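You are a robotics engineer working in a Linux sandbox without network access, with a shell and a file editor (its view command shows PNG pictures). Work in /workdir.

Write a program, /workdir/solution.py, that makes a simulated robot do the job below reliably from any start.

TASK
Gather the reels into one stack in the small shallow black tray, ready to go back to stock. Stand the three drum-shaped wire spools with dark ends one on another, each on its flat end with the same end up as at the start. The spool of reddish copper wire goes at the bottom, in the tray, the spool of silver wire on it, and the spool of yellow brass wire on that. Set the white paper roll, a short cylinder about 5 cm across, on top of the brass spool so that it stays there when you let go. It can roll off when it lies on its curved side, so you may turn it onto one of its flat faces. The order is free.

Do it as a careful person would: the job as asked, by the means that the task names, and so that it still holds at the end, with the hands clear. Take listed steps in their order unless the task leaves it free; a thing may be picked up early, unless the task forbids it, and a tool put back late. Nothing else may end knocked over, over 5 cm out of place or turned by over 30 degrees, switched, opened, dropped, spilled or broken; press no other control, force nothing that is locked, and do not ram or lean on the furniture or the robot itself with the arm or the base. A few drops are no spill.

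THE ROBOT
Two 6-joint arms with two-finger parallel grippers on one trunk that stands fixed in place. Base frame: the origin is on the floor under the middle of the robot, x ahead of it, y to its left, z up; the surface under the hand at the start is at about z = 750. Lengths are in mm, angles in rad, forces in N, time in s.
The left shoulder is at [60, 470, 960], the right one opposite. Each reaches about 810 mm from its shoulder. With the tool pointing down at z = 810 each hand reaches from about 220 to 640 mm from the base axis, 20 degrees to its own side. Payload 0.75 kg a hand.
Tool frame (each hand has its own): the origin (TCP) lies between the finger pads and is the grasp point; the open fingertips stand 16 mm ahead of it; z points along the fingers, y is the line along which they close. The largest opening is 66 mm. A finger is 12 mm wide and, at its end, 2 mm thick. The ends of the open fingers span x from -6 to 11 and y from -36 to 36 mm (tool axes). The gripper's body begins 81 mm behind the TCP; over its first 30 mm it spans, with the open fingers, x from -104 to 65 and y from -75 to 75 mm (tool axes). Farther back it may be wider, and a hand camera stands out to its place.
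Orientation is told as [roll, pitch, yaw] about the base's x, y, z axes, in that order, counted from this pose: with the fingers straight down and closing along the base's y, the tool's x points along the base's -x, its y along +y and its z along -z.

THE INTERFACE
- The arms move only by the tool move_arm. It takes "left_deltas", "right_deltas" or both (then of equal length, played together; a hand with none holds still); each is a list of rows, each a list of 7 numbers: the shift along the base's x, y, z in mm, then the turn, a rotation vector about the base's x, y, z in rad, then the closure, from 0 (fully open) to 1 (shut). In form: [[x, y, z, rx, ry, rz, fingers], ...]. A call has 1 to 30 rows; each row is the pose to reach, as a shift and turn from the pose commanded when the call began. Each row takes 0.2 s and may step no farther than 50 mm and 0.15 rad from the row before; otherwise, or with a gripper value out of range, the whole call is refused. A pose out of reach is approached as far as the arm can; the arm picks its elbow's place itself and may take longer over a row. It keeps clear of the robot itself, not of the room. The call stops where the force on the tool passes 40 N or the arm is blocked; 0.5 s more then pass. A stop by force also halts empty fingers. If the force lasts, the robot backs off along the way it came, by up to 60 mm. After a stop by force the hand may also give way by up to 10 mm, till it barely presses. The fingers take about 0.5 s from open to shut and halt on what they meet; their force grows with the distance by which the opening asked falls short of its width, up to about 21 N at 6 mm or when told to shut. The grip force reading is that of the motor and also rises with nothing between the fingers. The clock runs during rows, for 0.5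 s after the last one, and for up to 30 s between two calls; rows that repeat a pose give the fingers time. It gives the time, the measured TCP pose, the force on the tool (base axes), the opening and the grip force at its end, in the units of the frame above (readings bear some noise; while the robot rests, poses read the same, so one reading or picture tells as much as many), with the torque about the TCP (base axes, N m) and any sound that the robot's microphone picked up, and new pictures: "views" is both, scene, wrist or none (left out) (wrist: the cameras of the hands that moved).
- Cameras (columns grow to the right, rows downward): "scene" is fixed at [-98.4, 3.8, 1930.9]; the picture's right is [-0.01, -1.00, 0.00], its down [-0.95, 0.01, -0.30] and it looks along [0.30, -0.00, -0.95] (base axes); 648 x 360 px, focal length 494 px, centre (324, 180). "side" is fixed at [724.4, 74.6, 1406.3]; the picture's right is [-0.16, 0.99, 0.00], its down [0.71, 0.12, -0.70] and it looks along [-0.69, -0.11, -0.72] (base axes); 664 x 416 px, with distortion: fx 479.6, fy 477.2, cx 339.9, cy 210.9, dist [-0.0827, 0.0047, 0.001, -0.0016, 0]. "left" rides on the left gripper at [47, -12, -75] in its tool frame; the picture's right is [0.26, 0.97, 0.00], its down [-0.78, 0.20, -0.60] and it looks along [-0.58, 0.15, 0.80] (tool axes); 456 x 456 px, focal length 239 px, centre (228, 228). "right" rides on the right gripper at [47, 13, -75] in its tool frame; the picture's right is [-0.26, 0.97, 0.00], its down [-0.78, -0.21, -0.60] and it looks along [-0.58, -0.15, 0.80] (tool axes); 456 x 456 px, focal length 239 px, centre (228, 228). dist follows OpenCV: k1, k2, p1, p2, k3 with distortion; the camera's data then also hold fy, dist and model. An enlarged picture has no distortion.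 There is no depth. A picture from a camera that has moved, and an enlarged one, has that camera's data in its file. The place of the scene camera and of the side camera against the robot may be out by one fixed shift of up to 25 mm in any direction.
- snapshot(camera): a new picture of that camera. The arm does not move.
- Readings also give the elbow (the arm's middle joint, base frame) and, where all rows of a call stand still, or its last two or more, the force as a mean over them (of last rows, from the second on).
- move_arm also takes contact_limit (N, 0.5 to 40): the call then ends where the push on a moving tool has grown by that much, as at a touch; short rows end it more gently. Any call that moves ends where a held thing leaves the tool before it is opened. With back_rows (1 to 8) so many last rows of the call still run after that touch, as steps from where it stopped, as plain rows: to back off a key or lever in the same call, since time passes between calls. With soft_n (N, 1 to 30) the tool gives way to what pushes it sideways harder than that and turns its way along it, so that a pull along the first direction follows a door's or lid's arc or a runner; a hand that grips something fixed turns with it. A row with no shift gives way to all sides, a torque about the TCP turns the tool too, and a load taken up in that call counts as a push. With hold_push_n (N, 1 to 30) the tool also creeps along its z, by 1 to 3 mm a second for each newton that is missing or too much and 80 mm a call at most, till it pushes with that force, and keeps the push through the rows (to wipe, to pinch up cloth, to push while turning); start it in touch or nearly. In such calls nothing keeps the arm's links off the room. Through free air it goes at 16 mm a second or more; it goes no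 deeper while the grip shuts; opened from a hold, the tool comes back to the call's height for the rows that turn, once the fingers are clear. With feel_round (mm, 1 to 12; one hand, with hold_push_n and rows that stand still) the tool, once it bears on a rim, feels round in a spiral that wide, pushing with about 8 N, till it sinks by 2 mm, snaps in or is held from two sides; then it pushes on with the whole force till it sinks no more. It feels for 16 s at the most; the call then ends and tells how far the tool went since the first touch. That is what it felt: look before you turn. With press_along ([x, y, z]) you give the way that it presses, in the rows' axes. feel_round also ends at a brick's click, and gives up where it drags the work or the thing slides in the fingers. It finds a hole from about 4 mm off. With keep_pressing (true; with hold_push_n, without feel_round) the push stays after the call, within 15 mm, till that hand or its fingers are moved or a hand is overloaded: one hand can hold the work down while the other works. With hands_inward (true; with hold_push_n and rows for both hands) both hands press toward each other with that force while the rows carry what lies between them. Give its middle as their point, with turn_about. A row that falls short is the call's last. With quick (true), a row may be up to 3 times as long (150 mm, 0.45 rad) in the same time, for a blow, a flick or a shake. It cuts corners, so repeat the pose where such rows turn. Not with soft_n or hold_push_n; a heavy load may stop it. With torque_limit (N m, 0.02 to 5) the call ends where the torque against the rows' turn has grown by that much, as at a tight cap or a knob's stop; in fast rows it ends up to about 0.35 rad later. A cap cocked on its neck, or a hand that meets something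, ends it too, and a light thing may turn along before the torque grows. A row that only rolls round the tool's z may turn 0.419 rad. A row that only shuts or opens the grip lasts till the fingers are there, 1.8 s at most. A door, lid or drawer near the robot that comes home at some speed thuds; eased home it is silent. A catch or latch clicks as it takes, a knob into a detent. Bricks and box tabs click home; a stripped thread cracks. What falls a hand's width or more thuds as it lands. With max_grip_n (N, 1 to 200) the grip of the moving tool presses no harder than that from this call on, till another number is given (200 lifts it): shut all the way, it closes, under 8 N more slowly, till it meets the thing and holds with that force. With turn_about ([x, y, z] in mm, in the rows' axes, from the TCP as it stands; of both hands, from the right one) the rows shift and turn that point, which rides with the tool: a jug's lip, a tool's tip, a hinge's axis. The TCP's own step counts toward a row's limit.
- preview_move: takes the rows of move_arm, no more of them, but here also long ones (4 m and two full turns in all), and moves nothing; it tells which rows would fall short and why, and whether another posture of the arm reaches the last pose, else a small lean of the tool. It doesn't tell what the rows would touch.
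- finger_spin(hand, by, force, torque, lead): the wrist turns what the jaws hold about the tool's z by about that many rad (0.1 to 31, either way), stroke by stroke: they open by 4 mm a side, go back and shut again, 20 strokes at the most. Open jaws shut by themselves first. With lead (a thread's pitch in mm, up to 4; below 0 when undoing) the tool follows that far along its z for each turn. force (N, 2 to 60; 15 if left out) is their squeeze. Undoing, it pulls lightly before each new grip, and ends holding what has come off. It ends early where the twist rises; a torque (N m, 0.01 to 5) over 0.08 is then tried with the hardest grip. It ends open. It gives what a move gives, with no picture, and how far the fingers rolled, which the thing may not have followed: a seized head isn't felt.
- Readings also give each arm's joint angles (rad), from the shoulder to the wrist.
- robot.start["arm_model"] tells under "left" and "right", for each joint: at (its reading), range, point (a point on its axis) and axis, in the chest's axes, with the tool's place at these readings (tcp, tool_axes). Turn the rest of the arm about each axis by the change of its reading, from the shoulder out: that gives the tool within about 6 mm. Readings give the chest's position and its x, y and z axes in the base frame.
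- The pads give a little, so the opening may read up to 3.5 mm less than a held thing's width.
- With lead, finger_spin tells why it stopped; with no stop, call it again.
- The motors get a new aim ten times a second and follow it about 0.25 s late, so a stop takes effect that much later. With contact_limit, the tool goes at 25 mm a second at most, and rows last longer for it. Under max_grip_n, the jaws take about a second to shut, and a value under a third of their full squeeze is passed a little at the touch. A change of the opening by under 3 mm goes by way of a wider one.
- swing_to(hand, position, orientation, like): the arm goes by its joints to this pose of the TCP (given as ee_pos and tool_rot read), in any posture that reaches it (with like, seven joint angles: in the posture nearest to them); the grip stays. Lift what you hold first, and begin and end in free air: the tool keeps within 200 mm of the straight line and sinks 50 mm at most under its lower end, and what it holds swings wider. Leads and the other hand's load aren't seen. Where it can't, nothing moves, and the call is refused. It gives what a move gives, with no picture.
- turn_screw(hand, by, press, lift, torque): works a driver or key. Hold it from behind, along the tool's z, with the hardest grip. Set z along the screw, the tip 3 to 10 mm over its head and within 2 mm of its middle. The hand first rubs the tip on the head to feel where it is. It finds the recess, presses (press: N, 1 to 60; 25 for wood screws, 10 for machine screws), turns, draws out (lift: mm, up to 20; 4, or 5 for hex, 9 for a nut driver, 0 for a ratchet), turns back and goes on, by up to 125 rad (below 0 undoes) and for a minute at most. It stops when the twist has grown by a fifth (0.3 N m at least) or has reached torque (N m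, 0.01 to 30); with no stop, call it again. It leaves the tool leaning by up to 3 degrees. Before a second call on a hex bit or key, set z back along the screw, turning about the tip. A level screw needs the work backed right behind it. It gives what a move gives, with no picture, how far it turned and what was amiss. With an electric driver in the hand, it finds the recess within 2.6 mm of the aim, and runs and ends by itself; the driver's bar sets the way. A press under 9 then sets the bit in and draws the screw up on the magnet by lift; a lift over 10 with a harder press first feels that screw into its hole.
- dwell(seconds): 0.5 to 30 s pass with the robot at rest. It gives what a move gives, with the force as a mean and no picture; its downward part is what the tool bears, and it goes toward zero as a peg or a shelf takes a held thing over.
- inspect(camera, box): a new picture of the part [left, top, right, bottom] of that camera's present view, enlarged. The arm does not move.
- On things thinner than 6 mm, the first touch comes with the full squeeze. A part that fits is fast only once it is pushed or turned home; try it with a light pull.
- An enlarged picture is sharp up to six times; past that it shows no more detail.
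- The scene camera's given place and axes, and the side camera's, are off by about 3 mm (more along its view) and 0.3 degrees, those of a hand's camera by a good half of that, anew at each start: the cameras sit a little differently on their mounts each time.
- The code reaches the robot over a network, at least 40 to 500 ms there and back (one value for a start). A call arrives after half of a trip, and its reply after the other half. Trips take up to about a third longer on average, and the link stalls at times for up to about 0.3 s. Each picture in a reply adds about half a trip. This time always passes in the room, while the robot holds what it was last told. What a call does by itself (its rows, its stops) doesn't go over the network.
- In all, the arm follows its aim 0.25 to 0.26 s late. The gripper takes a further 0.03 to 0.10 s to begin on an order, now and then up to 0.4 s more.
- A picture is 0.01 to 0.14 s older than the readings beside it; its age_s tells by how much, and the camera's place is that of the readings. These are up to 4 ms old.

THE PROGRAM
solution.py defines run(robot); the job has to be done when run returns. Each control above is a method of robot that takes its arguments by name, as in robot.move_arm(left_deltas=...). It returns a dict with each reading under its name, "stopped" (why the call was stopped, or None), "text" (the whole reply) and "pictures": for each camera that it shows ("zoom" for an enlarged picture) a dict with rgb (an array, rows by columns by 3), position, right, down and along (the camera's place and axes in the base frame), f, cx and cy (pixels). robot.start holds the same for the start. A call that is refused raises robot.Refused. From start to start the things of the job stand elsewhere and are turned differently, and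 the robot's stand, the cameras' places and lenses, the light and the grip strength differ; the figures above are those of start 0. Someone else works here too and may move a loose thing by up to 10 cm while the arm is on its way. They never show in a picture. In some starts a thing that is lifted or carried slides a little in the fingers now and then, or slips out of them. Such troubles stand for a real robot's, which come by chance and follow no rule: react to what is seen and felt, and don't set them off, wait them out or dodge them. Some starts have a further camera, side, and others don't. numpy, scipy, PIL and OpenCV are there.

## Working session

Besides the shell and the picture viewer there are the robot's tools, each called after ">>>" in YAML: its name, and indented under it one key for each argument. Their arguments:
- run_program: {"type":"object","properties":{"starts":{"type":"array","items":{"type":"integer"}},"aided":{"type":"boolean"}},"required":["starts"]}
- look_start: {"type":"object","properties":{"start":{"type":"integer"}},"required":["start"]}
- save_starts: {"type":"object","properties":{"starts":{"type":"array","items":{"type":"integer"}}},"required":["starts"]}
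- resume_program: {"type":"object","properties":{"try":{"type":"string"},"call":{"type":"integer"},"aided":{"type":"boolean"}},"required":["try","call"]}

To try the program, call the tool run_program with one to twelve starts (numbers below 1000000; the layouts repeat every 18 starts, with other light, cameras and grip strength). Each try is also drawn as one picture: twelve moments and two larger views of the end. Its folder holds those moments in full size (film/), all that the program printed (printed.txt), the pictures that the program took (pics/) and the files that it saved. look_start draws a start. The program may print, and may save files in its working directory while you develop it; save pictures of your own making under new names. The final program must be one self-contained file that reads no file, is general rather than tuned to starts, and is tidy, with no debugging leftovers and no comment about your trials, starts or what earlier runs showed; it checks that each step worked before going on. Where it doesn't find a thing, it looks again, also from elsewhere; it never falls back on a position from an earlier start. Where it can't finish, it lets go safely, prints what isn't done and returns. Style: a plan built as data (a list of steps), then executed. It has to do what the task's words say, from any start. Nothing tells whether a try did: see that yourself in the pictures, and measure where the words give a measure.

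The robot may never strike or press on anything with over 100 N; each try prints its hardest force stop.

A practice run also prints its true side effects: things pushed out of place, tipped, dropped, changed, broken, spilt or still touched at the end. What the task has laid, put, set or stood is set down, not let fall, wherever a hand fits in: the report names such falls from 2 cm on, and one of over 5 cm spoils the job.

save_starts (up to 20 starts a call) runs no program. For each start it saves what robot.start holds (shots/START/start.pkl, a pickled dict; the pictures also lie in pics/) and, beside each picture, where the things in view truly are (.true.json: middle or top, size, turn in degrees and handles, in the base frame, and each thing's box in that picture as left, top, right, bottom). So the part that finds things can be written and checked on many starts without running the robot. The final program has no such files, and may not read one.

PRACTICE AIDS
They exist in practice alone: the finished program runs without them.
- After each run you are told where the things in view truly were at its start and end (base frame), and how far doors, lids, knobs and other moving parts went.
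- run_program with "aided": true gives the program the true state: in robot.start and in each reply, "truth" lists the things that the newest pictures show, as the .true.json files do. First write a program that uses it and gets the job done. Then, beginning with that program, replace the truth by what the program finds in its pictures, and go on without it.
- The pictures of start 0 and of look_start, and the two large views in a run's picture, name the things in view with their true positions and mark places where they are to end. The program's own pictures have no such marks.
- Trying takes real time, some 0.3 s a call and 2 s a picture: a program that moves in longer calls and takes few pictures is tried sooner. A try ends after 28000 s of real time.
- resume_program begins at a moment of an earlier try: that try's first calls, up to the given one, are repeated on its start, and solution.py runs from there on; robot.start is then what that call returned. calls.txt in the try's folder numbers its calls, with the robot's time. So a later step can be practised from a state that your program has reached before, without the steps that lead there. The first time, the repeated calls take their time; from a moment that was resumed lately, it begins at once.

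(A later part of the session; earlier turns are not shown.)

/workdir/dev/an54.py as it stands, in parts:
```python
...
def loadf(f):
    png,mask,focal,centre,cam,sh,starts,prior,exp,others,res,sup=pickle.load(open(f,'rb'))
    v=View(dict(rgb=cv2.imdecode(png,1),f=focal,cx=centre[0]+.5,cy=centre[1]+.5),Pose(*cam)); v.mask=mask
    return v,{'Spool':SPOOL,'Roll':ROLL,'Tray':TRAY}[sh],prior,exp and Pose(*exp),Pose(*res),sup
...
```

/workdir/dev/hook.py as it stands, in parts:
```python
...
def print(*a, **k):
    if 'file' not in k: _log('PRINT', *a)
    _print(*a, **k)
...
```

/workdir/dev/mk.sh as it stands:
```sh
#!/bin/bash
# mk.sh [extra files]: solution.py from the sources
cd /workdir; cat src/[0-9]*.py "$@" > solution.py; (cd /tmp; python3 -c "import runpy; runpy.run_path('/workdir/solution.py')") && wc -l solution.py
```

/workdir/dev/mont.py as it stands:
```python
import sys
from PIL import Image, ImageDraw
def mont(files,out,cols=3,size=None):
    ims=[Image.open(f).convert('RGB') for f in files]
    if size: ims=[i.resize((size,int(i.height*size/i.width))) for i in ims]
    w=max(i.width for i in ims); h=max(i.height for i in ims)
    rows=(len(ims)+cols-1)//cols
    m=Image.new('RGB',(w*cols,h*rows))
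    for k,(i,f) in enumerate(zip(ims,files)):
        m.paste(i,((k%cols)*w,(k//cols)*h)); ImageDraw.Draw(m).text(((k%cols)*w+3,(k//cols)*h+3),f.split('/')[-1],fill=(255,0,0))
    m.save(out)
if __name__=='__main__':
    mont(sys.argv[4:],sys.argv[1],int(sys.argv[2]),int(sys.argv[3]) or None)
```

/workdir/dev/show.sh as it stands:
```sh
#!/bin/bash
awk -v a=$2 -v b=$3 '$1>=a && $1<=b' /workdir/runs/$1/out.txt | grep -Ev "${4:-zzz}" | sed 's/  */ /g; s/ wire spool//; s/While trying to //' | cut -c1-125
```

View /workdir/runs/019_start104/film.png

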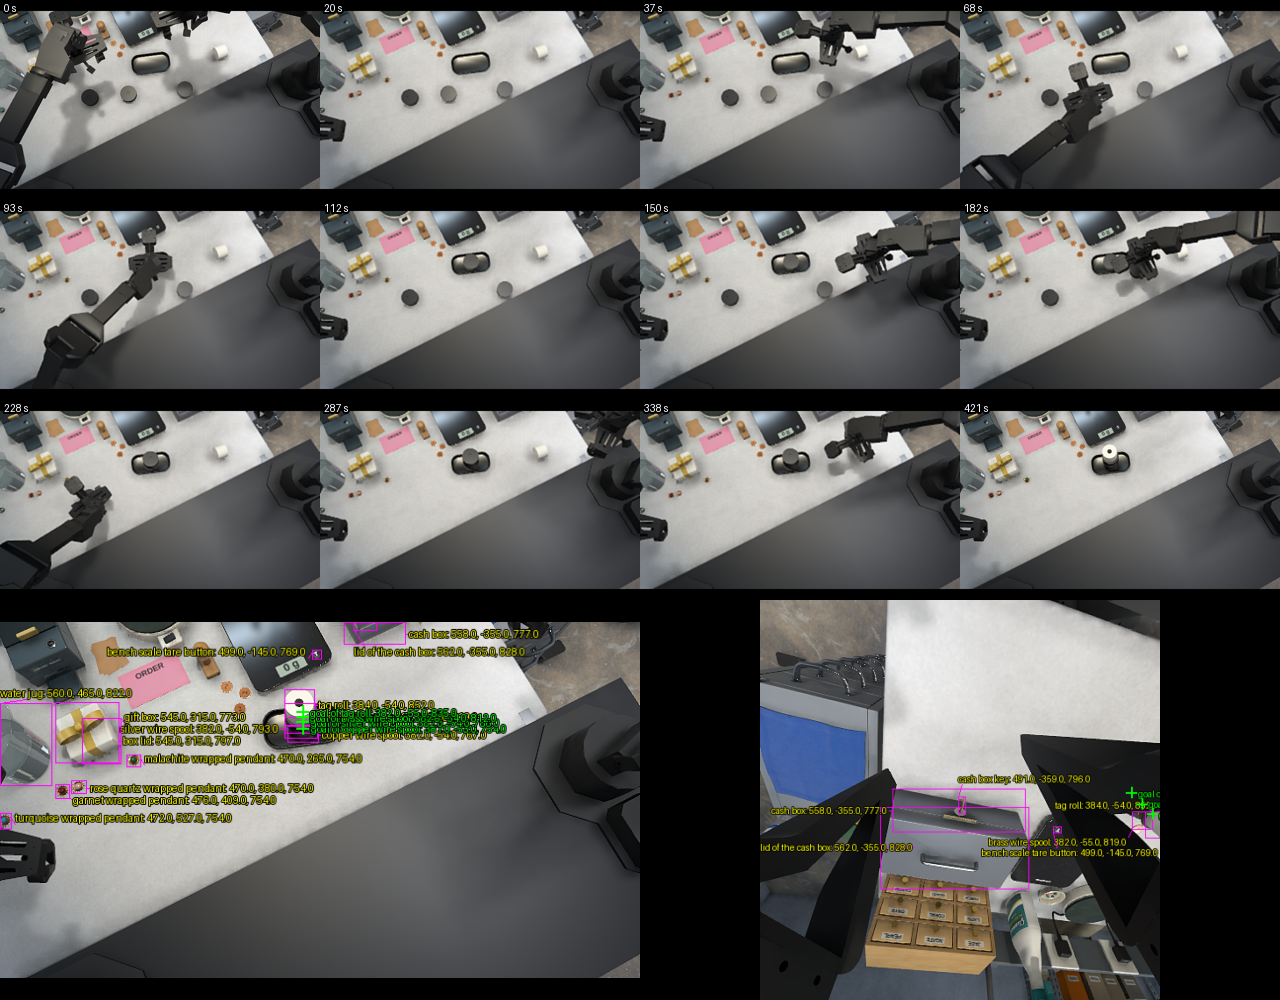

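```bash
cd /workdir && cp solution.py dev/solution_019.py; ls runs/019_start104 runs/019_start104/pics | head -120 | tr '\n' ' '; echo; grep -nE "inspect|snapshot" runs/019_start104/calls.txt | cut -c1-130 | tail -42
```

```text
runs/019_start104: calls.txt film film.png pics printed.txt solution.py  runs/019_start104/pics: 000_left.json 000_left.png 000_right.json 000_right.png 000_scene.json 000_scene.png 000_side.json 000_side.png 004_scene.json 004_scene.png 005_zoom.json 005_zoom.png 006_zoom.json 006_zoom.png 008_zoom.json 008_zoom.png 009_zoom.json 009_zoom.png 010_zoom.json 010_zoom.png 011_zoom.json 011_zoom.png 012_zoom.json 012_zoom.png 013_zoom.json 013_zoom.png 015_zoom.json 015_zoom.png 016_zoom.json 016_zoom.png 020_right.json 020_right.png 021_zoom.json 021_zoom.png 026_zoom.json 026_zoom.png 029_zoom.json 029_zoom.png 034_left.json 034_left.png 035_zoom.json 035_zoom.png 039_zoom.json 039_zoom.png 044_zoom.json 044_zoom.png 046_zoom.json 046_zoom.png 053_zoom.json 053_zoom.png 055_zoom.json 055_zoom.png 059_zoom.json 059_zoom.png 061_zoom.json 061_zoom.png 070_zoom.json 070_zoom.png 075_zoom.json 075_zoom.png 083_right.json 083_right.png 084_zoom.json 084_zoom.png 085_zoom.json 085_zoom.png 089_zoom.json 089_zoom.png 092_zoom.json 092_zoom.png 096_zoom.json 096_zoom.png 099_zoom.json 099_zoom.png 102_zoom.json 102_zoom.png 110_zoom.json 110_zoom.png 114_zoom.json 114_zoom.png 118_zoom.json 118_zoom.png 120_zoom.json 120_zoom.png 127_zoom.json 127_zoom.png 132_zoom.json 132_zoom.png 134_zoom.json 134_zoom.png 139_zoom.json 139_zoom.png 141_zoom.json 141_zoom.png 145_zoom.json 145_zoom.png 147_zoom.json 147_zoom.png 154_zoom.json 154_zoom.png 159_zoom.json 159_zoom.png 161_zoom.json 161_zoom.png 168_right.json 168_right.png 169_zoom.json 169_zoom.png 172_zoom.json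 172_zoom.png 179_zoom.json 
64:64 128.4 s snapshot
65:65 130.9 s inspect
66:66 131.8 s inspect
69:69 137.4 s inspect
72:72 143.0 s inspect
75:75 150.3 s inspect
78:78 158.1 s inspect
80:80 161.3 s inspect
87:87 174.4 s inspect
90:90 188.2 s inspect
93:93 194.0 s inspect
95:95 197.4 s inspect
101:101 209.6 s inspect
105:105 222.2 s inspect
107:107 225.3 s inspect
111:111 232.9 s inspect
113:113 237.7 s inspect
116:116 243.3 s inspect
118:118 246.7 s inspect
124:124 258.8 s inspect
128:128 273.0 s inspect
130:130 276.2 s inspect
136:136 287.8 s snapshot
137:137 290.1 s inspect
140:140 296.2 s inspect
146:146 303.8 s inspect
148:148 307.0 s inspect
154:154 318.6 s snapshot
155:155 320.9 s inspect
158:158 327.0 s inspect
166:166 335.4 s inspect
168:168 338.6 s inspect
174:174 350.3 s snapshot
175:175 352.6 s inspect
178:178 358.9 s inspect
187:187 368.0 s inspect
189:189 370.9 s inspect
193:193 379.4 s inspect
196:196 390.4 s inspect
199:199 395.3 s inspect
201:201 398.4 s inspect
208:208 415.7 s inspect
```

```bash
cd /workdir && ls runs/019_start104/pics/*.png | tail -26 | xargs -n1 basename | tr '\n' ' '; P=runs/019_start104/pics; python3 dev/mont.py view/a.png 4 340 $(ls $P/*zoom.png | tail -19 | head -14 | grep -v 169_)
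```

```text
141_zoom.png 145_zoom.png 147_zoom.png 154_zoom.png 159_zoom.png 161_zoom.png 168_right.png 169_zoom.png 172_zoom.png 179_zoom.png 181_zoom.png 187_right.png 188_zoom.png 192_zoom.png 200_zoom.png 203_zoom.png 209_right.png 210_zoom.png 214_zoom.png 223_zoom.png 225_zoom.png 230_zoom.png 233_zoom.png 236_zoom.png 238_zoom.png 246_zoom.png 
```

View /workdir/view/a.png

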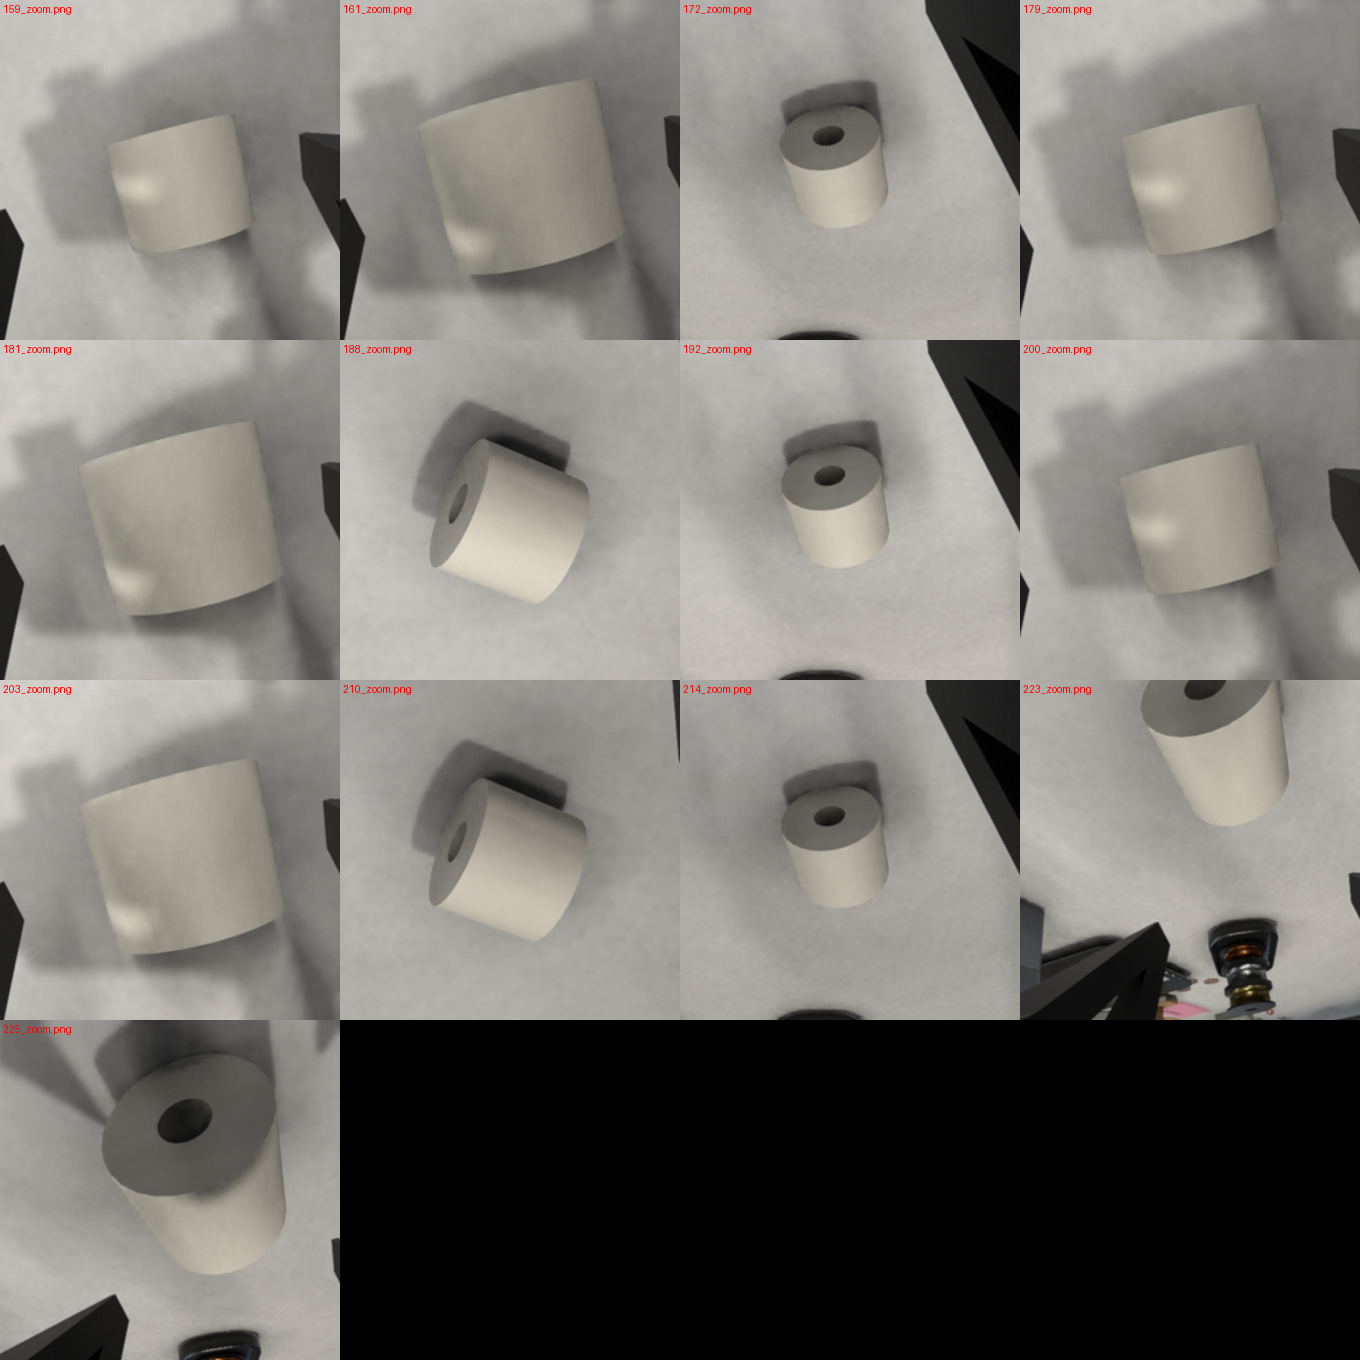

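```bash
cd /workdir && python3 - <<'EOF'
import glob,re
rows=[];acc={'Spool':[], 'Roll':[]}
for f in sorted(glob.glob('runs/0[01]*/out.txt')):
    L=open(f).read().split('\n'); intake=False; k=0
    for i,l in enumerate(L):
        w=l.split()
        if len(w)>1 and w[1]=='take': intake=True;k=0;t0=i
        if len(w)>1 and w[1] in('set_on','free_hands','set_down','check_pile'): intake=False
        m=re.search(r'v(\d+) measure\s+(\w+)\s+sup ([\d.]+) seen ([\d.]+) d (\[.*?\]) (\[.*?\]) sd (\[.*?\])',l)
        if m and intake:
            k+=1
            rej=any('not where it was' in x for x in L[i+1:i+2])
            if rej:
                mv=[x.split('TRUTH')[1][:45] for x in L[max(0,t0-6):i+4] if 'TRUTH' in x]
                print(f[5:16],k,m.group(1),m.group(2),m.group(3),m.group(4),m.group(5),m.group(7),'MOVED' if mv else '')
            else: acc[m.group(2)].append((float(m.group(3)),k))
import numpy as np
for s,a in acc.items():
    a=np.array(a)
    for k in (1,2): print(s,k,len(a[a[:,1]==k]),np.percentile(a[a[:,1]==k,0],[0,2,5,10,50]).round(2))
EOF
```

```text
010_start23 2 037 Spool 0.05 1.00 [1.4 -0.0 -0.5] [1.9 1.6 2.3] MOVED
010_start25 2 013 Spool 0.03 1.00 [-0.2 0.4 -0.8] [1.6 1.7 1.9] MOVED
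010_start29 2 024 Spool 0.06 1.00 [-0.5 -0.1 -1.0] [1.8 2.0 2.2] MOVED
011_start30 1 052 Roll 0.63 1.00 [3.1 -0.7 0.0] [5.1 4.8 4.0] 
011_start31 2 026 Spool 0.07 1.00 [-1.5 2.2 -1.4] [2.1 2.5 2.3] MOVED
011_start33 1 028 Spool 0.16 0.60 [1.3 -8.7 -3.4] [6.9 7.5 4.6] MOVED
011_start35 1 052 Roll 0.24 1.00 [-21.0 -14.4 -3.2] [5.9 5.1 3.1] MOVED
011_start40 2 013 Spool 0.08 1.00 [0.1 0.2 0.7] [1.8 2.1 2.3] MOVED
012_start42 2 013 Spool 0.07 1.00 [-1.1 1.0 -2.5] [2.2 1.8 2.0] MOVED
013_start41 2 012 Spool 0.03 1.00 [0.9 0.5 1.3] [1.7 1.6 2.1] MOVED
013_start42 2 027 Spool 0.09 1.00 [-0.4 -0.7 1.1] [1.8 1.6 2.2] MOVED
013_start43 2 012 Spool 0.08 0.98 [0.1 -0.1 0.0] [1.6 1.7 1.9] MOVED
014_start41 2 024 Spool 0.05 1.00 [-0.7 0.2 -2.0] [1.6 1.7 1.8] MOVED
016_start51 1 022 Spool 0.07 1.00 [-1.1 -3.7 1.7] [7.0 5.8 4.3] MOVED
016_start52 2 103 Roll 0.07 1.00 [-3.4 -0.2 -1.7] [2.6 1.9 2.4] MOVED
017_start53 1 064 Spool 0.27 0.52 [21.9 14.0 -7.1] [6.8 5.2 5.1] 
017_start56 2 013 Spool 0.12 1.00 [4.8 -3.4 6.8] [1.9 2.0 2.3] MOVED
018_start57 2 024 Spool 0.09 1.00 [-0.6 0.3 1.6] [1.6 1.7 1.8] MOVED
018_start58 1 037 Spool 0.07 0.96 [0.6 2.5 -1.1] [5.4 6.3 3.9] MOVED
018_start59 2 013 Spool 0.09 1.00 [-1.6 1.0 0.9] [1.7 1.7 2.1] MOVED
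018_start62 2 038 Spool 0.58 1.00 [-5.3 -2.9 -0.7] [2.3 2.3 2.4] 
018_start62 2 056 Roll 0.05 1.00 [-0.1 2.5 0.4] [2.4 2.9 2.8] MOVED
018_start66 2 012 Spool 0.10 1.00 [0.7 1.2 1.6] [1.7 1.6 2.2] MOVED
Spool 1 234 [0.5  0.62 0.65 0.73 0.8 ]
Spool 2 212 [0.05 0.61 0.69 0.73 0.77]
Roll 1 62 [0.66 0.68 0.68 0.72 0.79]
Roll 2 60 [0.66 0.67 0.68 0.71 0.8 ]
```

```bash
cd /workdir && python3 - <<'EOF'
import glob,re,collections
import numpy as np
D=collections.defaultdict(list)
for f in sorted(glob.glob('runs/01[0-8]*/out.txt')):
    L=open(f).read().split('\n'); ctx='scene'
    for i,l in enumerate(L):
        w=l.split()
        if len(w)>1 and w[1] in('take','set_on','free_hands','set_down','check_pile','examine'): ctx=w[1]
        m=re.search(r'v(\d+) (\w+)\s+(\w+)\s+sup ([\d.]+) seen ([\d.]+) d (\[.*?\]) (\[.*?\]) sd (\[.*?\])',l)
        if m and float(m.group(5))>0.25: D[(m.group(3),ctx,m.group(2))].append((float(m.group(4)),f[5:16],m.group(1)))
for k in sorted(D):
    a=np.array([x[0] for x in D[k]])
    if k[0] in('Roll','Tray') or k[1] in ('examine','scene','check_pile'):
        if len(a)>5: print(k,len(a),np.sort(a)[:14], np.percentile(a,[25,50]).round(2))
EOF
```

```text
('Finger', 'examine', 'calibrate') 91 [0.72 0.72 0.73 0.75 0.77 0.79 0.81 0.81 0.83 0.86 0.87 0.87 0.87 0.87] [0.93 0.97]
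('Roll', 'check_pile', 'measure') 49 [0.22 0.22 0.27 0.3  0.32 0.35 0.87 0.87 0.9  0.9  0.9  0.91 0.91 0.92] [0.91 0.94]
('Roll', 'examine', 'fit_resting') 105 [0.2  0.2  0.21 0.21 0.22 0.22 0.22 0.22 0.23 0.24 0.24 0.24 0.25 0.26] [0.4  0.84]
('Roll', 'free_hands', 'fit_resting') 35 [0.2  0.23 0.24 0.26 0.26 0.28 0.32 0.33 0.33 0.35 0.37 0.37 0.37 0.38] [0.34 0.39]
('Roll', 'scene', 'fit_resting') 55 [0.56 0.57 0.6  0.66 0.7  0.76 0.77 0.78 0.79 0.79 0.79 0.8  0.8  0.8 ] [0.8  0.85]
('Roll', 'set_on', 'fit_held') 13 [0.83 0.83 0.85 0.85 0.86 0.88 0.89 0.89 0.9  0.91 0.92 0.93 0.95] [0.85 0.89]
('Roll', 'set_on', 'measure_grip') 69 [0.47 0.57 0.58 0.58 0.58 0.58 0.59 0.6  0.6  0.61 0.62 0.63 0.69 0.7 ] [0.76 0.9 ]
('Roll', 'take', 'fit_held') 20 [0.58 0.68 0.69 0.74 0.76 0.79 0.8  0.8  0.8  0.81 0.81 0.82 0.83 0.84] [0.78 0.81]
('Roll', 'take', 'measure') 111 [0.05 0.07 0.24 0.63 0.66 0.66 0.67 0.68 0.68 0.68 0.68 0.68 0.7  0.7 ] [0.74 0.79]
('Roll', 'take', 'measure_grip') 20 [0.7  0.74 0.77 0.81 0.82 0.82 0.83 0.84 0.84 0.84 0.86 0.86 0.87 0.87] [0.82 0.85]
('Spool', 'check_pile', 'measure') 163 [0.21 0.45 0.45 0.46 0.46 0.46 0.47 0.48 0.48 0.49 0.49 0.49 0.49 0.49] [0.55 0.6 ]
('Spool', 'examine', 'fit_resting') 1005 [0.17 0.17 0.18 0.19 0.19 0.19 0.19 0.19 0.2  0.2  0.2  0.2  0.2  0.21] [0.3  0.48]
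('Spool', 'scene', 'fit_resting') 180 [0.23 0.25 0.25 0.26 0.28 0.3  0.32 0.33 0.33 0.33 0.33 0.33 0.36 0.36] [0.74 0.77]
('Tray', 'check_pile', 'measure') 237 [0.29 0.37 0.38 0.4  0.42 0.43 0.47 0.48 0.48 0.5  0.62 0.7  0.71 0.76] [0.85 0.88]
('Tray', 'examine', 'fit_resting') 55 [0.61 0.68 0.82 0.84 0.84 0.85 0.85 0.85 0.86 0.86 0.86 0.87 0.87 0.87] [0.87 0.89]
('Tray', 'scene', 'fit_resting') 51 [0.71 0.78 0.83 0.85 0.86 0.87 0.87 0.87 0.87 0.87 0.88 0.88 0.88 0.89] [0.88 0.91]
('Tray', 'set_on', 'measure') 452 [0.09 0.1  0.23 0.23 0.23 0.26 0.27 0.28 0.28 0.31 0.32 0.33 0.35 0.35] [0.82 0.9 ]
```

```bash
cd /workdir && python3 - <<'EOF'
import glob,re,collections
import numpy as np
D=collections.defaultdict(list)
for f in sorted(glob.glob('runs/01[0123478]*/out.txt')):
    if f[5:8] in ('014','015','016','017'): continue
    L=open(f).read().split('\n'); ctx='scene'
    for i,l in enumerate(L):
        w=l.split()
        if len(w)>1 and w[1] in('take','set_on','free_hands','set_down','check_pile','examine'): ctx=w[1]
        m=re.search(r'v(\d+) (\w+)\s+(\w+)\s+sup ([\d.]+) seen ([\d.]+) d (\[.*?\]) (\[.*?\]) sd (\[.*?\])',l)
        if m and float(m.group(5))>0.25: D[(m.group(3),ctx,m.group(2))].append((float(m.group(4)),f[5:16],m.group(1)))
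for k in sorted(D):
    a=np.array([x[0] for x in D[k]])
    if k[0] in('Roll','Tray') and k[2] in ('measure','fit_resting') or k[1] in ('examine','scene','check_pile') and k[0]=='Spool':
        if len(a)>5: print(k,len(a),np.sort(a)[:12], np.percentile(a,[25,50]).round(2))
print([x for x in D[('Roll','scene','fit_resting')] if x[0]<.75])
print([x for x in D[('Roll','examine','fit_resting')] if x[0]<.78])
print([x for x in D[('Tray','set_on','measure')] if x[0]<.7])
EOF
ls runs | cut -c1-3 | sort | uniq -c | tr '\n' ' '; ls shots | wc -l; ls dev | tr '\n' ' '
```

```text
('Roll', 'check_pile', 'measure') 31 [0.87 0.9  0.9  0.91 0.91 0.93 0.93 0.93 0.93 0.93 0.93 0.93] [0.93 0.94]
('Roll', 'examine', 'fit_resting') 72 [0.2  0.2  0.21 0.21 0.22 0.22 0.22 0.22 0.23 0.24 0.24 0.24] [0.4  0.85]
('Roll', 'free_hands', 'fit_resting') 12 [0.2  0.23 0.24 0.26 0.26 0.28 0.33 0.82 0.84 0.85 0.9  0.97] [0.26 0.31]
('Roll', 'scene', 'fit_resting') 42 [0.56 0.57 0.6  0.66 0.7  0.76 0.77 0.79 0.79 0.79 0.81 0.81] [0.81 0.86]
('Roll', 'take', 'measure') 72 [0.05 0.24 0.63 0.66 0.66 0.67 0.68 0.68 0.7  0.7  0.71 0.71] [0.74 0.79]
('Spool', 'check_pile', 'measure') 103 [0.45 0.46 0.46 0.46 0.47 0.48 0.48 0.49 0.49 0.49 0.5  0.5 ] [0.54 0.6 ]
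('Spool', 'examine', 'fit_resting') 907 [0.17 0.18 0.19 0.19 0.19 0.19 0.19 0.2  0.2  0.2  0.2  0.2 ] [0.3  0.39]
('Spool', 'scene', 'fit_resting') 124 [0.23 0.25 0.25 0.33 0.33 0.33 0.36 0.4  0.42 0.46 0.7  0.7 ] [0.75 0.78]
('Tray', 'check_pile', 'measure') 140 [0.76 0.77 0.79 0.8  0.8  0.8  0.8  0.81 0.81 0.81 0.81 0.82] [0.85 0.88]
('Tray', 'examine', 'fit_resting') 38 [0.82 0.84 0.84 0.85 0.86 0.86 0.86 0.87 0.87 0.87 0.87 0.87] [0.87 0.89]
('Tray', 'scene', 'fit_resting') 38 [0.71 0.78 0.86 0.87 0.87 0.87 0.87 0.88 0.89 0.9  0.9  0.9 ] [0.9  0.91]
('Tray', 'set_on', 'measure') 293 [0.23 0.28 0.31 0.33 0.35 0.72 0.73 0.73 0.73 0.73 0.74 0.74] [0.84 0.92]
[(0.6, '010_start28', '004'), (0.7, '011_start30', '004'), (0.66, '018_start59', '004'), (0.56, '018_start64', '004'), (0.57, '018_start64', '005')]
[(0.49, '010_start28', '011'), (0.51, '010_start28', '012'), (0.38, '010_start28', '013'), (0.23, '010_start28', '014'), (0.21, '010_start28', '015'), (0.22, '010_start28', '016'), (0.24, '010_start28', '017'), (0.21, '010_start28', '018'), (0.2, '010_start28', '019'), (0.41, '010_start28', '020'), (0.4, '010_start28', '021'), (0.32, '010_start28', '022'), (0.37, '010_start28', '023'), (0.49, '010_start28', '024'), (0.2, '010_start28', '025'), (0.77, '010_start29', '006'), (0.4, '011_start31', '006'), (0.22, '011_start31', '013'), (0.65, '011_start31', '015'), (0.34, '011_start31', '016'), (0.29, '011_start31', '017'), (0.26, '011_start31', '018'), (0.24, '011_start31', '019'), (0.22, '011_start31', '020'), (0.24, '011_start31', '021'), (0.22, '011_start31', '022'), (0.74, '018_start65', '006')]
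[(0.33, '010_start24', '056'), (0.35, '010_start28', '101'), (0.23, '011_start35', '059'), (0.28, '011_start40', '059'), (0.31, '018_start60', '054')]
      1 002       2 003       1 004       9 005       1 006       2 007       1 008       4 009       8 010      12 011       4 012       4 013       6 014       3 015       3 016       4 017      10 018      12 019 18
_all.py an1.py an10.py an11.py an12.py an13.py an14.py an15.py an16.py an17.py an18.py an19.py an2.py an20.py an21.py an22.py an23.py an24.py an25.py an26.py an27.py an28.py an29.py an3.py an30.py an4.py an40.py an41.py an42.py an43.py an5.py an50.py an51.py an52.py an53.py an54.py an55.py an56.py an57.py an58.py an59.py an6.py an60.py an61.py an7.py an8.py an9.py drop.py ds.py exp5.py exp_base.py fing.pkl fit0.py fits.pkl flip.py hook.py kin.py lib.py log.sh meas.pkl mk.sh mont.py shift.py show.sh sim.py sim2.py sim3.py solution_019.py sub.py summ.py x_data.py x_move.py 
```

```bash
cd /workdir && dev/mk.sh dev/hook.py; python3 dev/mont.py view/a.png 4 340 runs/010_start28/v004.jpg runs/010_start28/v011.jpg runs/010_start28/v012.jpg runs/010_start28/v024.jpg runs/011_start31/v015.jpg runs/018_start64/v004.jpg runs/018_start64/v005.jpg runs/018_start59/v004.jpg; grep -l "f%03d\|f\*.pkl" dev/*.py; sed -n 1,30p dev/an57.py | cut -c1-200
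```

```text
1729 solution.py
dev/hook.py
exec(open('/workdir/dev/an54.py').read().split("def occ")[0])
def hub(view,pose):
    eye=pose.inverse().apply(view.camera.p)
    z=SPOOL.top*np.sign(eye[2])
    greys=np.array([view.sample(view.grey,view.project(pose.apply(ring(r,z,36,0)[0]))) for r in np.linspace(HUB_R-2,HUB_R+2,9)])
    face=np.median(greys[-1])
    return abs(eye[2]-z)/np.linalg.norm(eye),np.percentile(np.ptp(greys,axis=0),75)/(face+10),face
for grp in (['010_*','011_*','012_start4[123]'],['012_start44']):
  R=[]
  for d in sorted(sum((glob.glob('/workdir/runs/'+a) for a in grp),[])):
    drop=False
    for l in open(d+'/out.txt'):
        drop|='FORCED' in l
        m=re.match(r'\s*(\d+)\s+v(\d+) (fit_resting|measure) +Spool +sup (\S+) seen (\S+)',l)
        if not m or float(m[4])<.46 or float(m[5])<.9 or (len(grp)==1 and not drop): continue
        v,sh,prior,exp,res,sup=loadf(f'{d}/f{m[2]}.pkl')
        if np.linalg.norm(res.p-v.camera.p)>420 or abs(res.R[2,2])<.9 or res.p[0]>510: continue
        R.append(hub(v,res)+(int(d[-2:]),int(m[2]),sup))
  R=np.array(R); np.set_printoptions(precision=2); print(len(R),np.percentile(R[:,1],[0,1,5,50,95,100])); print(R[np.argsort(R[:,1]*(1 if len(grp)>1 else -1))[:6]])
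```

View /workdir/view/a.png

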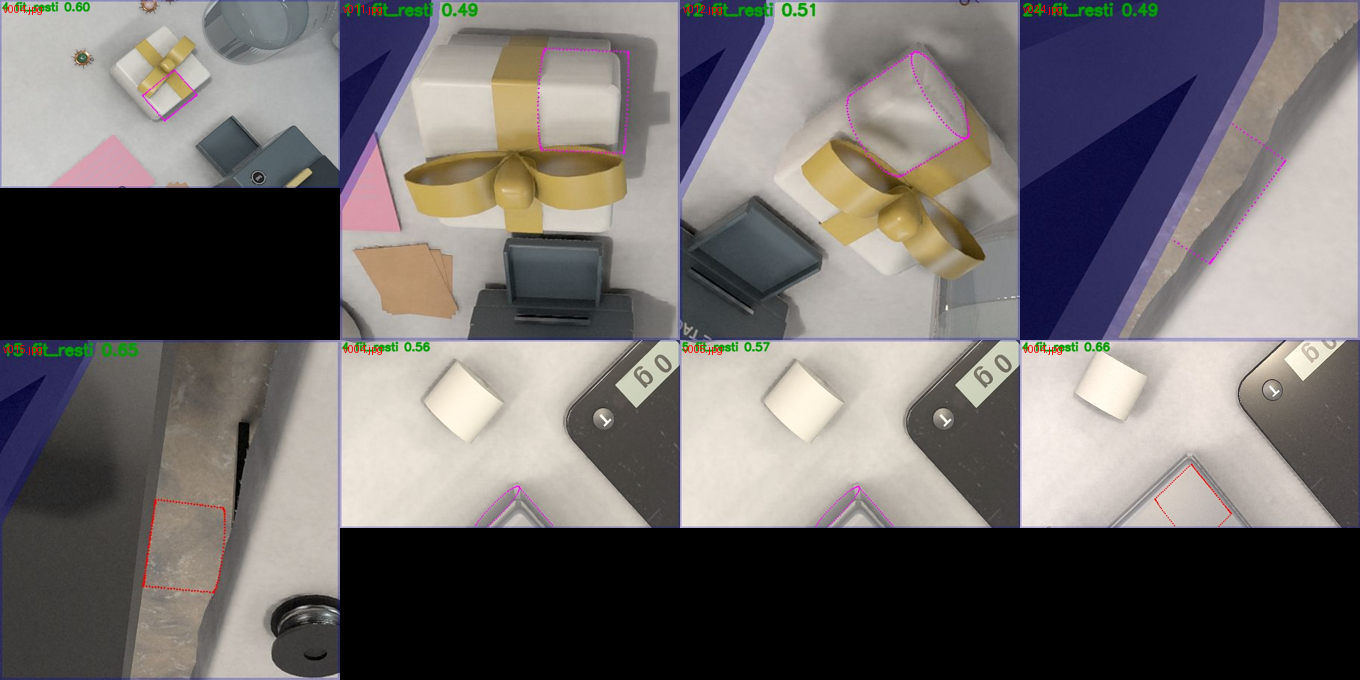

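>>> run_program:
  starts: [104]
  aided: true

```text
start 104: the program ran to its end; ended at 415 s after 208 calls; force stops 0; side effects: none; picture: runs/020_start104/film.png
truly, at the start (base frame, mm): copper wire spool middle [309.0, 76.0, 763.0], turned -84.0 degrees; black tray top [381.0, -53.0, 754.0], turned -109.0 degrees; silver wire spool middle [228.0, -120.0, 763.0], turned 11.0 degrees; brass wire spool middle [362.0, 211.0, 763.0], turned -131.0 degrees; tag roll middle [296.0, -310.0, 775.0], turned -96.0 degrees; coin middle [472.0, 38.0, 751.0], turned -90.0 degrees; malachite wrapped pendant middle [470.0, 265.0, 754.0], turned -90.0 degrees; coin middle [498.0, 15.0, 751.0], turned -20.0 degrees; coin middle [526.0, 42.0, 751.0], turned 50.0 degrees; box lid middle [545.0, 315.0, 797.0], turned -90.0 degrees; rubber stamp middle [585.0, 55.0, 789.0], turned 0.0 degrees; black tray middle [381.0, -53.0, 758.0], turned -109.0 degrees; gift box middle [545.0, 315.0, 773.0], turned -90.0 degrees; order card middle [605.0, 165.0, 751.0], turned -90.0 degrees; bench scale tare button middle [499.0, -145.0, 769.0], slid to -0.0 (shut 0.0, open 2.0); rose quartz wrapped pendant middle [470.0, 380.0, 754.0], turned -90.0 degrees
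truly, at the end (base frame, mm): copper wire spool middle [381.0, -54.0, 767.0], turned -101.0 degrees; black tray top [381.0, -53.0, 754.0], turned -109.0 degrees; silver wire spool middle [383.0, -55.0, 793.0], turned -155.0 degrees; brass wire spool middle [384.0, -57.0, 819.0], turned -166.0 degrees; tag roll middle [386.0, -54.0, 852.0], turned -17.0 degrees; cash box key middle [491.0, -359.0, 796.0], turned to 0.0 degrees (shut 0.0, open 90.0); rose quartz wrapped pendant middle [470.0, 380.0, 754.0], turned -90.0 degrees; garnet wrapped pendant middle [476.0, 409.0, 754.0], turned -90.0 degrees; lid of the cash box middle [562.0, -355.0, 828.0], turned to -0.0 degrees (shut 0.0, open 100.0); water jug middle [560.0, 465.0, 822.0], turned 110.0 degrees; malachite wrapped pendant middle [470.0, 265.0, 754.0], turned -90.0 degrees; turquoise wrapped pendant middle [472.0, 527.0, 754.0], turned -90.0 degrees; box lid middle [545.0, 315.0, 797.0], turned -90.0 degrees; gift box middle [545.0, 315.0, 773.0], turned -90.0 degrees; cash box middle [558.0, -355.0, 777.0], turned -90.0 degrees; bench scale tare button middle [499.0, -145.0, 769.0], slid to -0.0 (shut 0.0, open 2.0)
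truly, parts that move: bench scale tare button slides from 0 (shut) to 2 (open) mm: -0 at the start, -0 to -0 on the way, -0 at the end; cash box key turns from 0 (shut) to 90 (open) degrees: 0 at the start, 0 to 0 on the way, 0 at the end; lid of the cash box turns from 0 (shut) to 100 (open) degrees: -0 at the start, -0 to -0 on the way, -0 at the end; turntable switch turns from -12 (shut) to 12 (open) degrees: -12 at the start, -12 to -12 on the way, -12 at the end
While trying to stand the silver spool on the copper spool: the silver spool is not where it was.
While trying to stand the roll on the brass spool: the roll is not where it was.
While trying to stand the roll on the brass spool: the roll is not where it was.
While trying to stand the roll on the brass spool: the roll is not where it was.
The stack stands in the tray.
```

```bash
cd /workdir && dev/show.sh 020_start104 0 500 | grep -E "Roll|PRINT|take|TRUTH tag" | cut -c1-110; dev/show.sh 020_start104 105 135 | cut -c1-110; sed -n 1,14p dev/an54.py | cut -c1-220
```

```text
 4 TRUTH tag roll [296.0, -310.0, 775.0] -96.0 0
 8 v009 fit_resting Roll sup 0.84 seen 1.00 d [-0.2 -0.1 -0.3] [0.0 0.0 -5.6] sd [10.0 10.0 6.0]
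 31 v011 fit_resting Roll sup 0.72 seen 1.00 d [1.2 0.6 -1.6] [-0.5 0.0 -2.5] sd [10.0 10.0 6.0]
 59 take left yaw -0.12 tilt 0.45 tip 0.0 copper spool
 113 take right yaw 0.22 tilt -0.15 tip 0.0 silver spool
 118 PRINT stand the silver spool on the copper spool: the silver spool is not where it was.
 139 take right yaw 2.92 tilt 0.15 tip 0.0 silver spool
 204 take left yaw 0.20 tilt 0.60 tip 0.0 brass spool
 258 take right yaw 0.00 tilt -0.38 tip 1.6 roll
 264 v062 measure Roll sup 0.68 seen 1.00 d [-0.1 0.7 0.9] [-0.1 -0.0 -0.2] sd [5.6 4.9 2.9]
 268 v063 measure Roll sup 0.60 seen 1.00 d [0.0 -0.4 0.4] [-0.0 0.0 -0.1] sd [1.6 1.6 1.7]
 268 PRINT stand the roll on the brass spool: the roll is not where it was.
 279 v064 fit_resting Roll sup 0.80 seen 1.00 d [-0.4 -1.7 0.9] [-0.1 0.1 -5.4] sd [10.0 10.0 6.0]
 288 v065 fit_resting Roll sup 0.74 seen 1.00 d [-0.4 -0.1 0.8] [0.1 -0.0 9.5] sd [10.0 10.0 6.0]
 288 take right yaw 0.00 tilt -0.38 tip 1.6 roll
 295 v066 measure Roll sup 0.65 seen 1.00 d [-1.0 -0.6 0.3] [-0.2 0.1 0.0] sd [4.6 4.7 3.2]
 298 v067 measure Roll sup 0.62 seen 1.00 d [-0.1 0.0 0.0] [-0.1 0.0 -0.0] sd [1.7 1.6 1.7]
 298 PRINT stand the roll on the brass spool: the roll is not where it was.
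 310 v068 fit_resting Roll sup 0.80 seen 1.00 d [-1.0 -0.7 0.4] [-0.3 0.1 -5.3] sd [10.0 10.0 6.0]
 319 v069 fit_resting Roll sup 0.75 seen 1.00 d [0.1 -0.5 0.0] [0.0 0.0 -5.4] sd [10.0 10.0 6.0]
 319 take right yaw 0.00 tilt -0.38 tip 1.6 roll
 327 v070 measure Roll sup 0.66 seen 1.00 d [-0.5 0.0 0.0] [-0.2 0.0 -0.0] sd [4.6 4.7 3.2]
 330 v071 measure Roll sup 0.62 seen 1.00 d [-0.2 -0.2 0.1] [-0.2 0.0 -0.1] sd [1.7 1.6 1.7]
 330 PRINT stand the roll on the brass spool: the roll is not where it was.
 342 v072 fit_resting Roll sup 0.79 seen 1.00 d [-0.1 -1.6 0.4] [-0.3 0.1 -5.3] sd [10.0 10.0 6.0]
 350 v073 fit_resting Roll sup 0.75 seen 1.00 d [-0.1 -0.6 -0.0] [0.0 0.0 -5.3] sd [10.0 10.0 6.0]
 350 take right yaw 0.00 tilt 0.60 tip -1.6 roll
 359 v074 measure Roll sup 0.81 seen 0.75 d [1.2 -0.6 -0.8] [-0.3 -0.2 -0.3] sd [5.7 4.6 3.0]
 362 v075 measure Roll sup 0.72 seen 1.00 d [-0.2 -0.2 -0.2] [-0.1 0.0 -0.2] sd [2.8 1.8 2.0]
 371 TRUTH tag roll [298.0, -310.0, 801.0] -95.0 1
 371 v076 fit_held Roll sup 0.78 seen 0.70 d [-0.2 -0.2 0.7] [0.1 -0.0 -0.3] sd [0.8 4.0 4.0]
 377 TRUTH tag roll [370.0, -184.0, 844.0] -4.0 4
 382 TRUTH tag roll [445.0, -56.0, 889.0] -65.0 90
 385 TRUTH tag roll [387.0, -55.0, 874.0] -13.0 89
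 386 TRUTH tag roll [387.0, -56.0, 868.0] -66.0 90
 386 v079 fit_held Roll sup 0.85 seen 0.75 d [-0.0 0.0 0.0] [-0.1 -0.0 -0.0] sd [4.0 0.8 4.0]
 391 TRUTH tag roll [386.0, -54.0, 853.0] -53.0 90
 409 v085 measure Roll sup 0.89 seen 0.84 d [-0.6 -0.4 -0.2] [-0.2 -0.3 -0.1] sd [4.6 4.6 2.6]
 414 PRINT The stack stands in the tray.
 106 travel l to [316 60 900] off [0.9 -1.4 -1.8] 0.2deg gap 65.9
 106 v026 measure Tray sup 0.89 seen 0.89 d [-2.7 -1.8 0.3] [0.1 0.4 0.1] sd [6.3 6.3 5.6]
 106 chi tray 0.2 xy 0.2 sup 0.89
 106 v027 measure Spool sup 0.49 seen 1.00 d [-0.5 0.1 0.7] [-0.0 0.3 -0.0] sd [7.1 6.9 2.2]
 106 chi copp 0.0 xy 0.0 sup 0.49
 113 take right yaw 0.22 tilt -0.15 tip 0.0 silver spool
 118 travel r to [234 -115 845] off [0.3 -0.5 -1.2] 0.1deg gap 65.9
 118 v028 measure Spool sup 0.61 seen 0.98 d [0.1 -0.6 -0.9] [0.0 -0.8 0.9] sd [6.7 5.4 3.9]
 118 PRINT stand the silver spool on the copper spool: the silver spool is not where it was.
 118 free_hands 
 121 set_fingers gap 65.9 grip 0.2 at [234.3 -116.4 843.2]
 124 creep r off [-1.2 -0.8 -1.1] (tool y -0.5) 1.4deg
 130 travel r to [174 -233 980] off [0.5 2.5 1.4] 0.3deg gap 65.9
 130 v029 fit_resting Spool sup 0.71 seen 1.00 d [-0.9 -0.9 1.3] [0.2 -1.2 -0.1] sd [10.0 10.0 6.0]
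 130 v030 fit_resting Spool sup 0.71 seen 0.62 d [5.0 19.3 7.4] [0.2 -10.3 -14.3] sd [10.0 10.0 6.0]
 130 v031 fit_resting Spool sup 0.26 seen 0.99 d [-16.7 -9.6 21.1] [-2.9 1.2 -7.3] sd [10.0 10.0 6.0]
 130 v032 fit_resting Spool sup 0.24 seen 1.00 d [-1.2 1.1 0.9] [-2.6 2.1 -10.8] sd [10.0 10.0 6.0]
 130 examine [231 -114 764]
# replays the in-hand fits of runs, chaining the new estimate through each carry
exec(open('/workdir/dev/lib.py').read())
import re
def loadf(f):
    png,mask,focal,centre,cam,sh,starts,prior,exp,others,res,sup=pickle.load(open(f,'rb'))
    v=View(dict(rgb=cv2.imdecode(png,1),f=focal,cx=centre[0]+.5,cy=centre[1]+.5),Pose(*cam)); v.mask=mask
    return v,{'Spool':SPOOL,'Roll':ROLL,'Tray':TRAY}[sh],prior,exp and Pose(*exp),Pose(*res),sup
def occ(d,n,v):
    x=pickle.load(open(f'{d}/f{n+1:03d}.pkl','rb'))
    return [({'Spool':SPOOL,'Roll':ROLL}[s],Pose(p,R)) for s,p,R in x[9]] if x[5]=='Tray' and np.allclose(x[4][0],v.camera.p) else []
if __name__=='__main__':
  out=[]
  for d in sorted(sum((glob.glob('/workdir/runs/'+a) for a in sys.argv[2:]),[])):
    rel=None
```

```bash
cd /workdir && cat > dev/an62.py <<'EOF'
exec(open('/workdir/dev/an54.py').read().split("def occ")[0])
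def blur(v):
    g=v.rgb.mean(2)
    def gm(s):
        b=cv2.GaussianBlur(g,(0,0),s); gy,gx=np.gradient(b); return np.hypot(gx,gy)
    a,b=gm(.7),gm(2.5)
    top=a>np.percentile(a,99.5)
    return np.median(a[top]/b[top]), np.percentile(a,25), v.bright
out=[]
for d in sorted(glob.glob('/workdir/runs/011_*')+glob.glob('/workdir/runs/018_*')+glob.glob('/workdir/runs/020_*')):
    ctx='scene'; side='s'; R={}
    for l in open(d+'/out.txt'):
        w=l.split()
        if len(w)>1 and w[1] in('take','set_on','free_hands','set_down','check_pile','examine'): ctx=w[1]
        if len(w)>2 and w[1]=='travel': side=w[2]
        m=re.match(r'\s*(\d+)\s+v(\d+) (fit_resting|measure) +(\w+) +sup (\S+) seen (\S+)',l)
        if not m or float(m[5])<.4 or float(m[6])<.7: continue
        if ctx not in('take','check_pile','scene') : continue
        if ctx=='scene' and float(m[5])<.68: continue
        v,sh,prior,exp,res,sup=loadf(f'{d}/f{m[2]}.pkl')
        R.setdefault('s' if ctx=='scene' else side,[]).append((*blur(v),sup,ctx+m[4]))
    for s,a in R.items():
        A=np.array([x[:4] for x in a]); mn=lambda k:min([x[3] for x in a if x[4]==k] or [np.nan])
        out.append((np.median(A[:,0]),A[:,0].std(),np.median(A[:,1]),np.median(A[:,2]),mn('takeSpool'),mn('takeRoll'),mn('check_pileSpool'),mn('sceneRoll'),d[-3:]+s))
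for o in sorted(out): print(' '.join('%.2f'%x for x in o[:-1]),o[-1])
EOF
python3 dev/an62.py | awk 'NR%2==1 || NR<10'
```

```text
1.97 0.06 0.38 167.05 0.61 0.60 0.46 nan 104r
2.14 0.07 0.85 167.66 nan 0.66 nan nan t38r
2.20 0.01 0.36 172.62 0.74 nan 0.58 nan t57l
2.20 0.07 0.41 176.52 0.69 0.77 0.47 nan t37r
2.23 0.08 0.39 160.43 0.75 0.63 0.48 nan t30r
2.23 0.03 0.74 189.02 0.73 0.67 0.57 nan t65r
2.26 0.11 0.57 208.92 0.77 0.72 0.50 nan t34r
2.32 0.02 0.51 177.57 0.73 nan 0.60 nan t39l
2.37 0.03 0.41 205.87 0.74 nan 0.49 nan t58l
2.41 0.04 0.64 176.89 0.75 nan 0.49 nan 104l
2.42 0.47 0.33 192.72 nan nan nan 0.83 t37s
2.48 0.09 0.65 189.45 0.78 nan 0.49 nan t35l
2.54 0.49 0.50 211.49 nan nan nan 0.84 104s
2.67 0.12 0.53 181.48 0.78 0.76 0.54 nan t36r
2.67 0.16 0.67 170.91 0.74 0.76 0.52 nan t57r
2.71 0.59 0.52 195.46 nan nan nan 0.84 t40s
2.74 0.05 0.41 180.13 0.58 nan 0.69 nan t62l
2.76 0.07 0.38 184.82 0.79 nan 0.50 nan t65l
2.78 0.11 0.74 179.69 0.77 0.79 0.61 nan t33r
2.79 0.07 0.57 206.79 0.79 nan 0.70 nan t32l
2.79 0.03 0.64 160.36 0.76 nan 0.78 nan t31l
2.80 0.04 0.43 181.80 0.77 nan 0.66 nan t30l
2.80 0.28 0.34 193.65 nan nan nan 0.83 t57s
2.84 0.21 0.42 178.51 nan nan nan 0.88 t60s
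2.86 0.44 0.44 203.59 nan nan nan 0.84 t64s
2.90 0.08 0.56 167.56 0.76 nan 0.51 nan t40l
2.92 0.09 0.49 207.17 0.77 nan 0.74 nan t34l
2.93 0.19 0.78 186.66 nan 0.85 nan nan t58r
2.97 0.16 0.88 218.12 0.78 0.77 0.60 nan t59r
3.07 0.10 0.46 173.47 0.77 nan 0.65 nan t36l
3.13 0.24 0.37 181.81 nan nan nan 0.81 t39s
3.15 0.14 0.68 192.09 0.78 nan 0.56 nan t60l
3.18 0.14 0.72 186.27 0.80 0.79 0.60 nan t64r
3.21 0.38 0.37 198.04 nan nan nan 0.86 t34s
3.28 0.28 0.35 174.78 nan nan nan 0.89 t36s
3.45 0.70 0.45 192.94 nan nan nan 0.87 t65s
3.60 0.97 0.56 205.08 nan nan nan 0.88 t58s
4.48 1.14 0.42 198.90 nan nan nan 0.82 t30s
```

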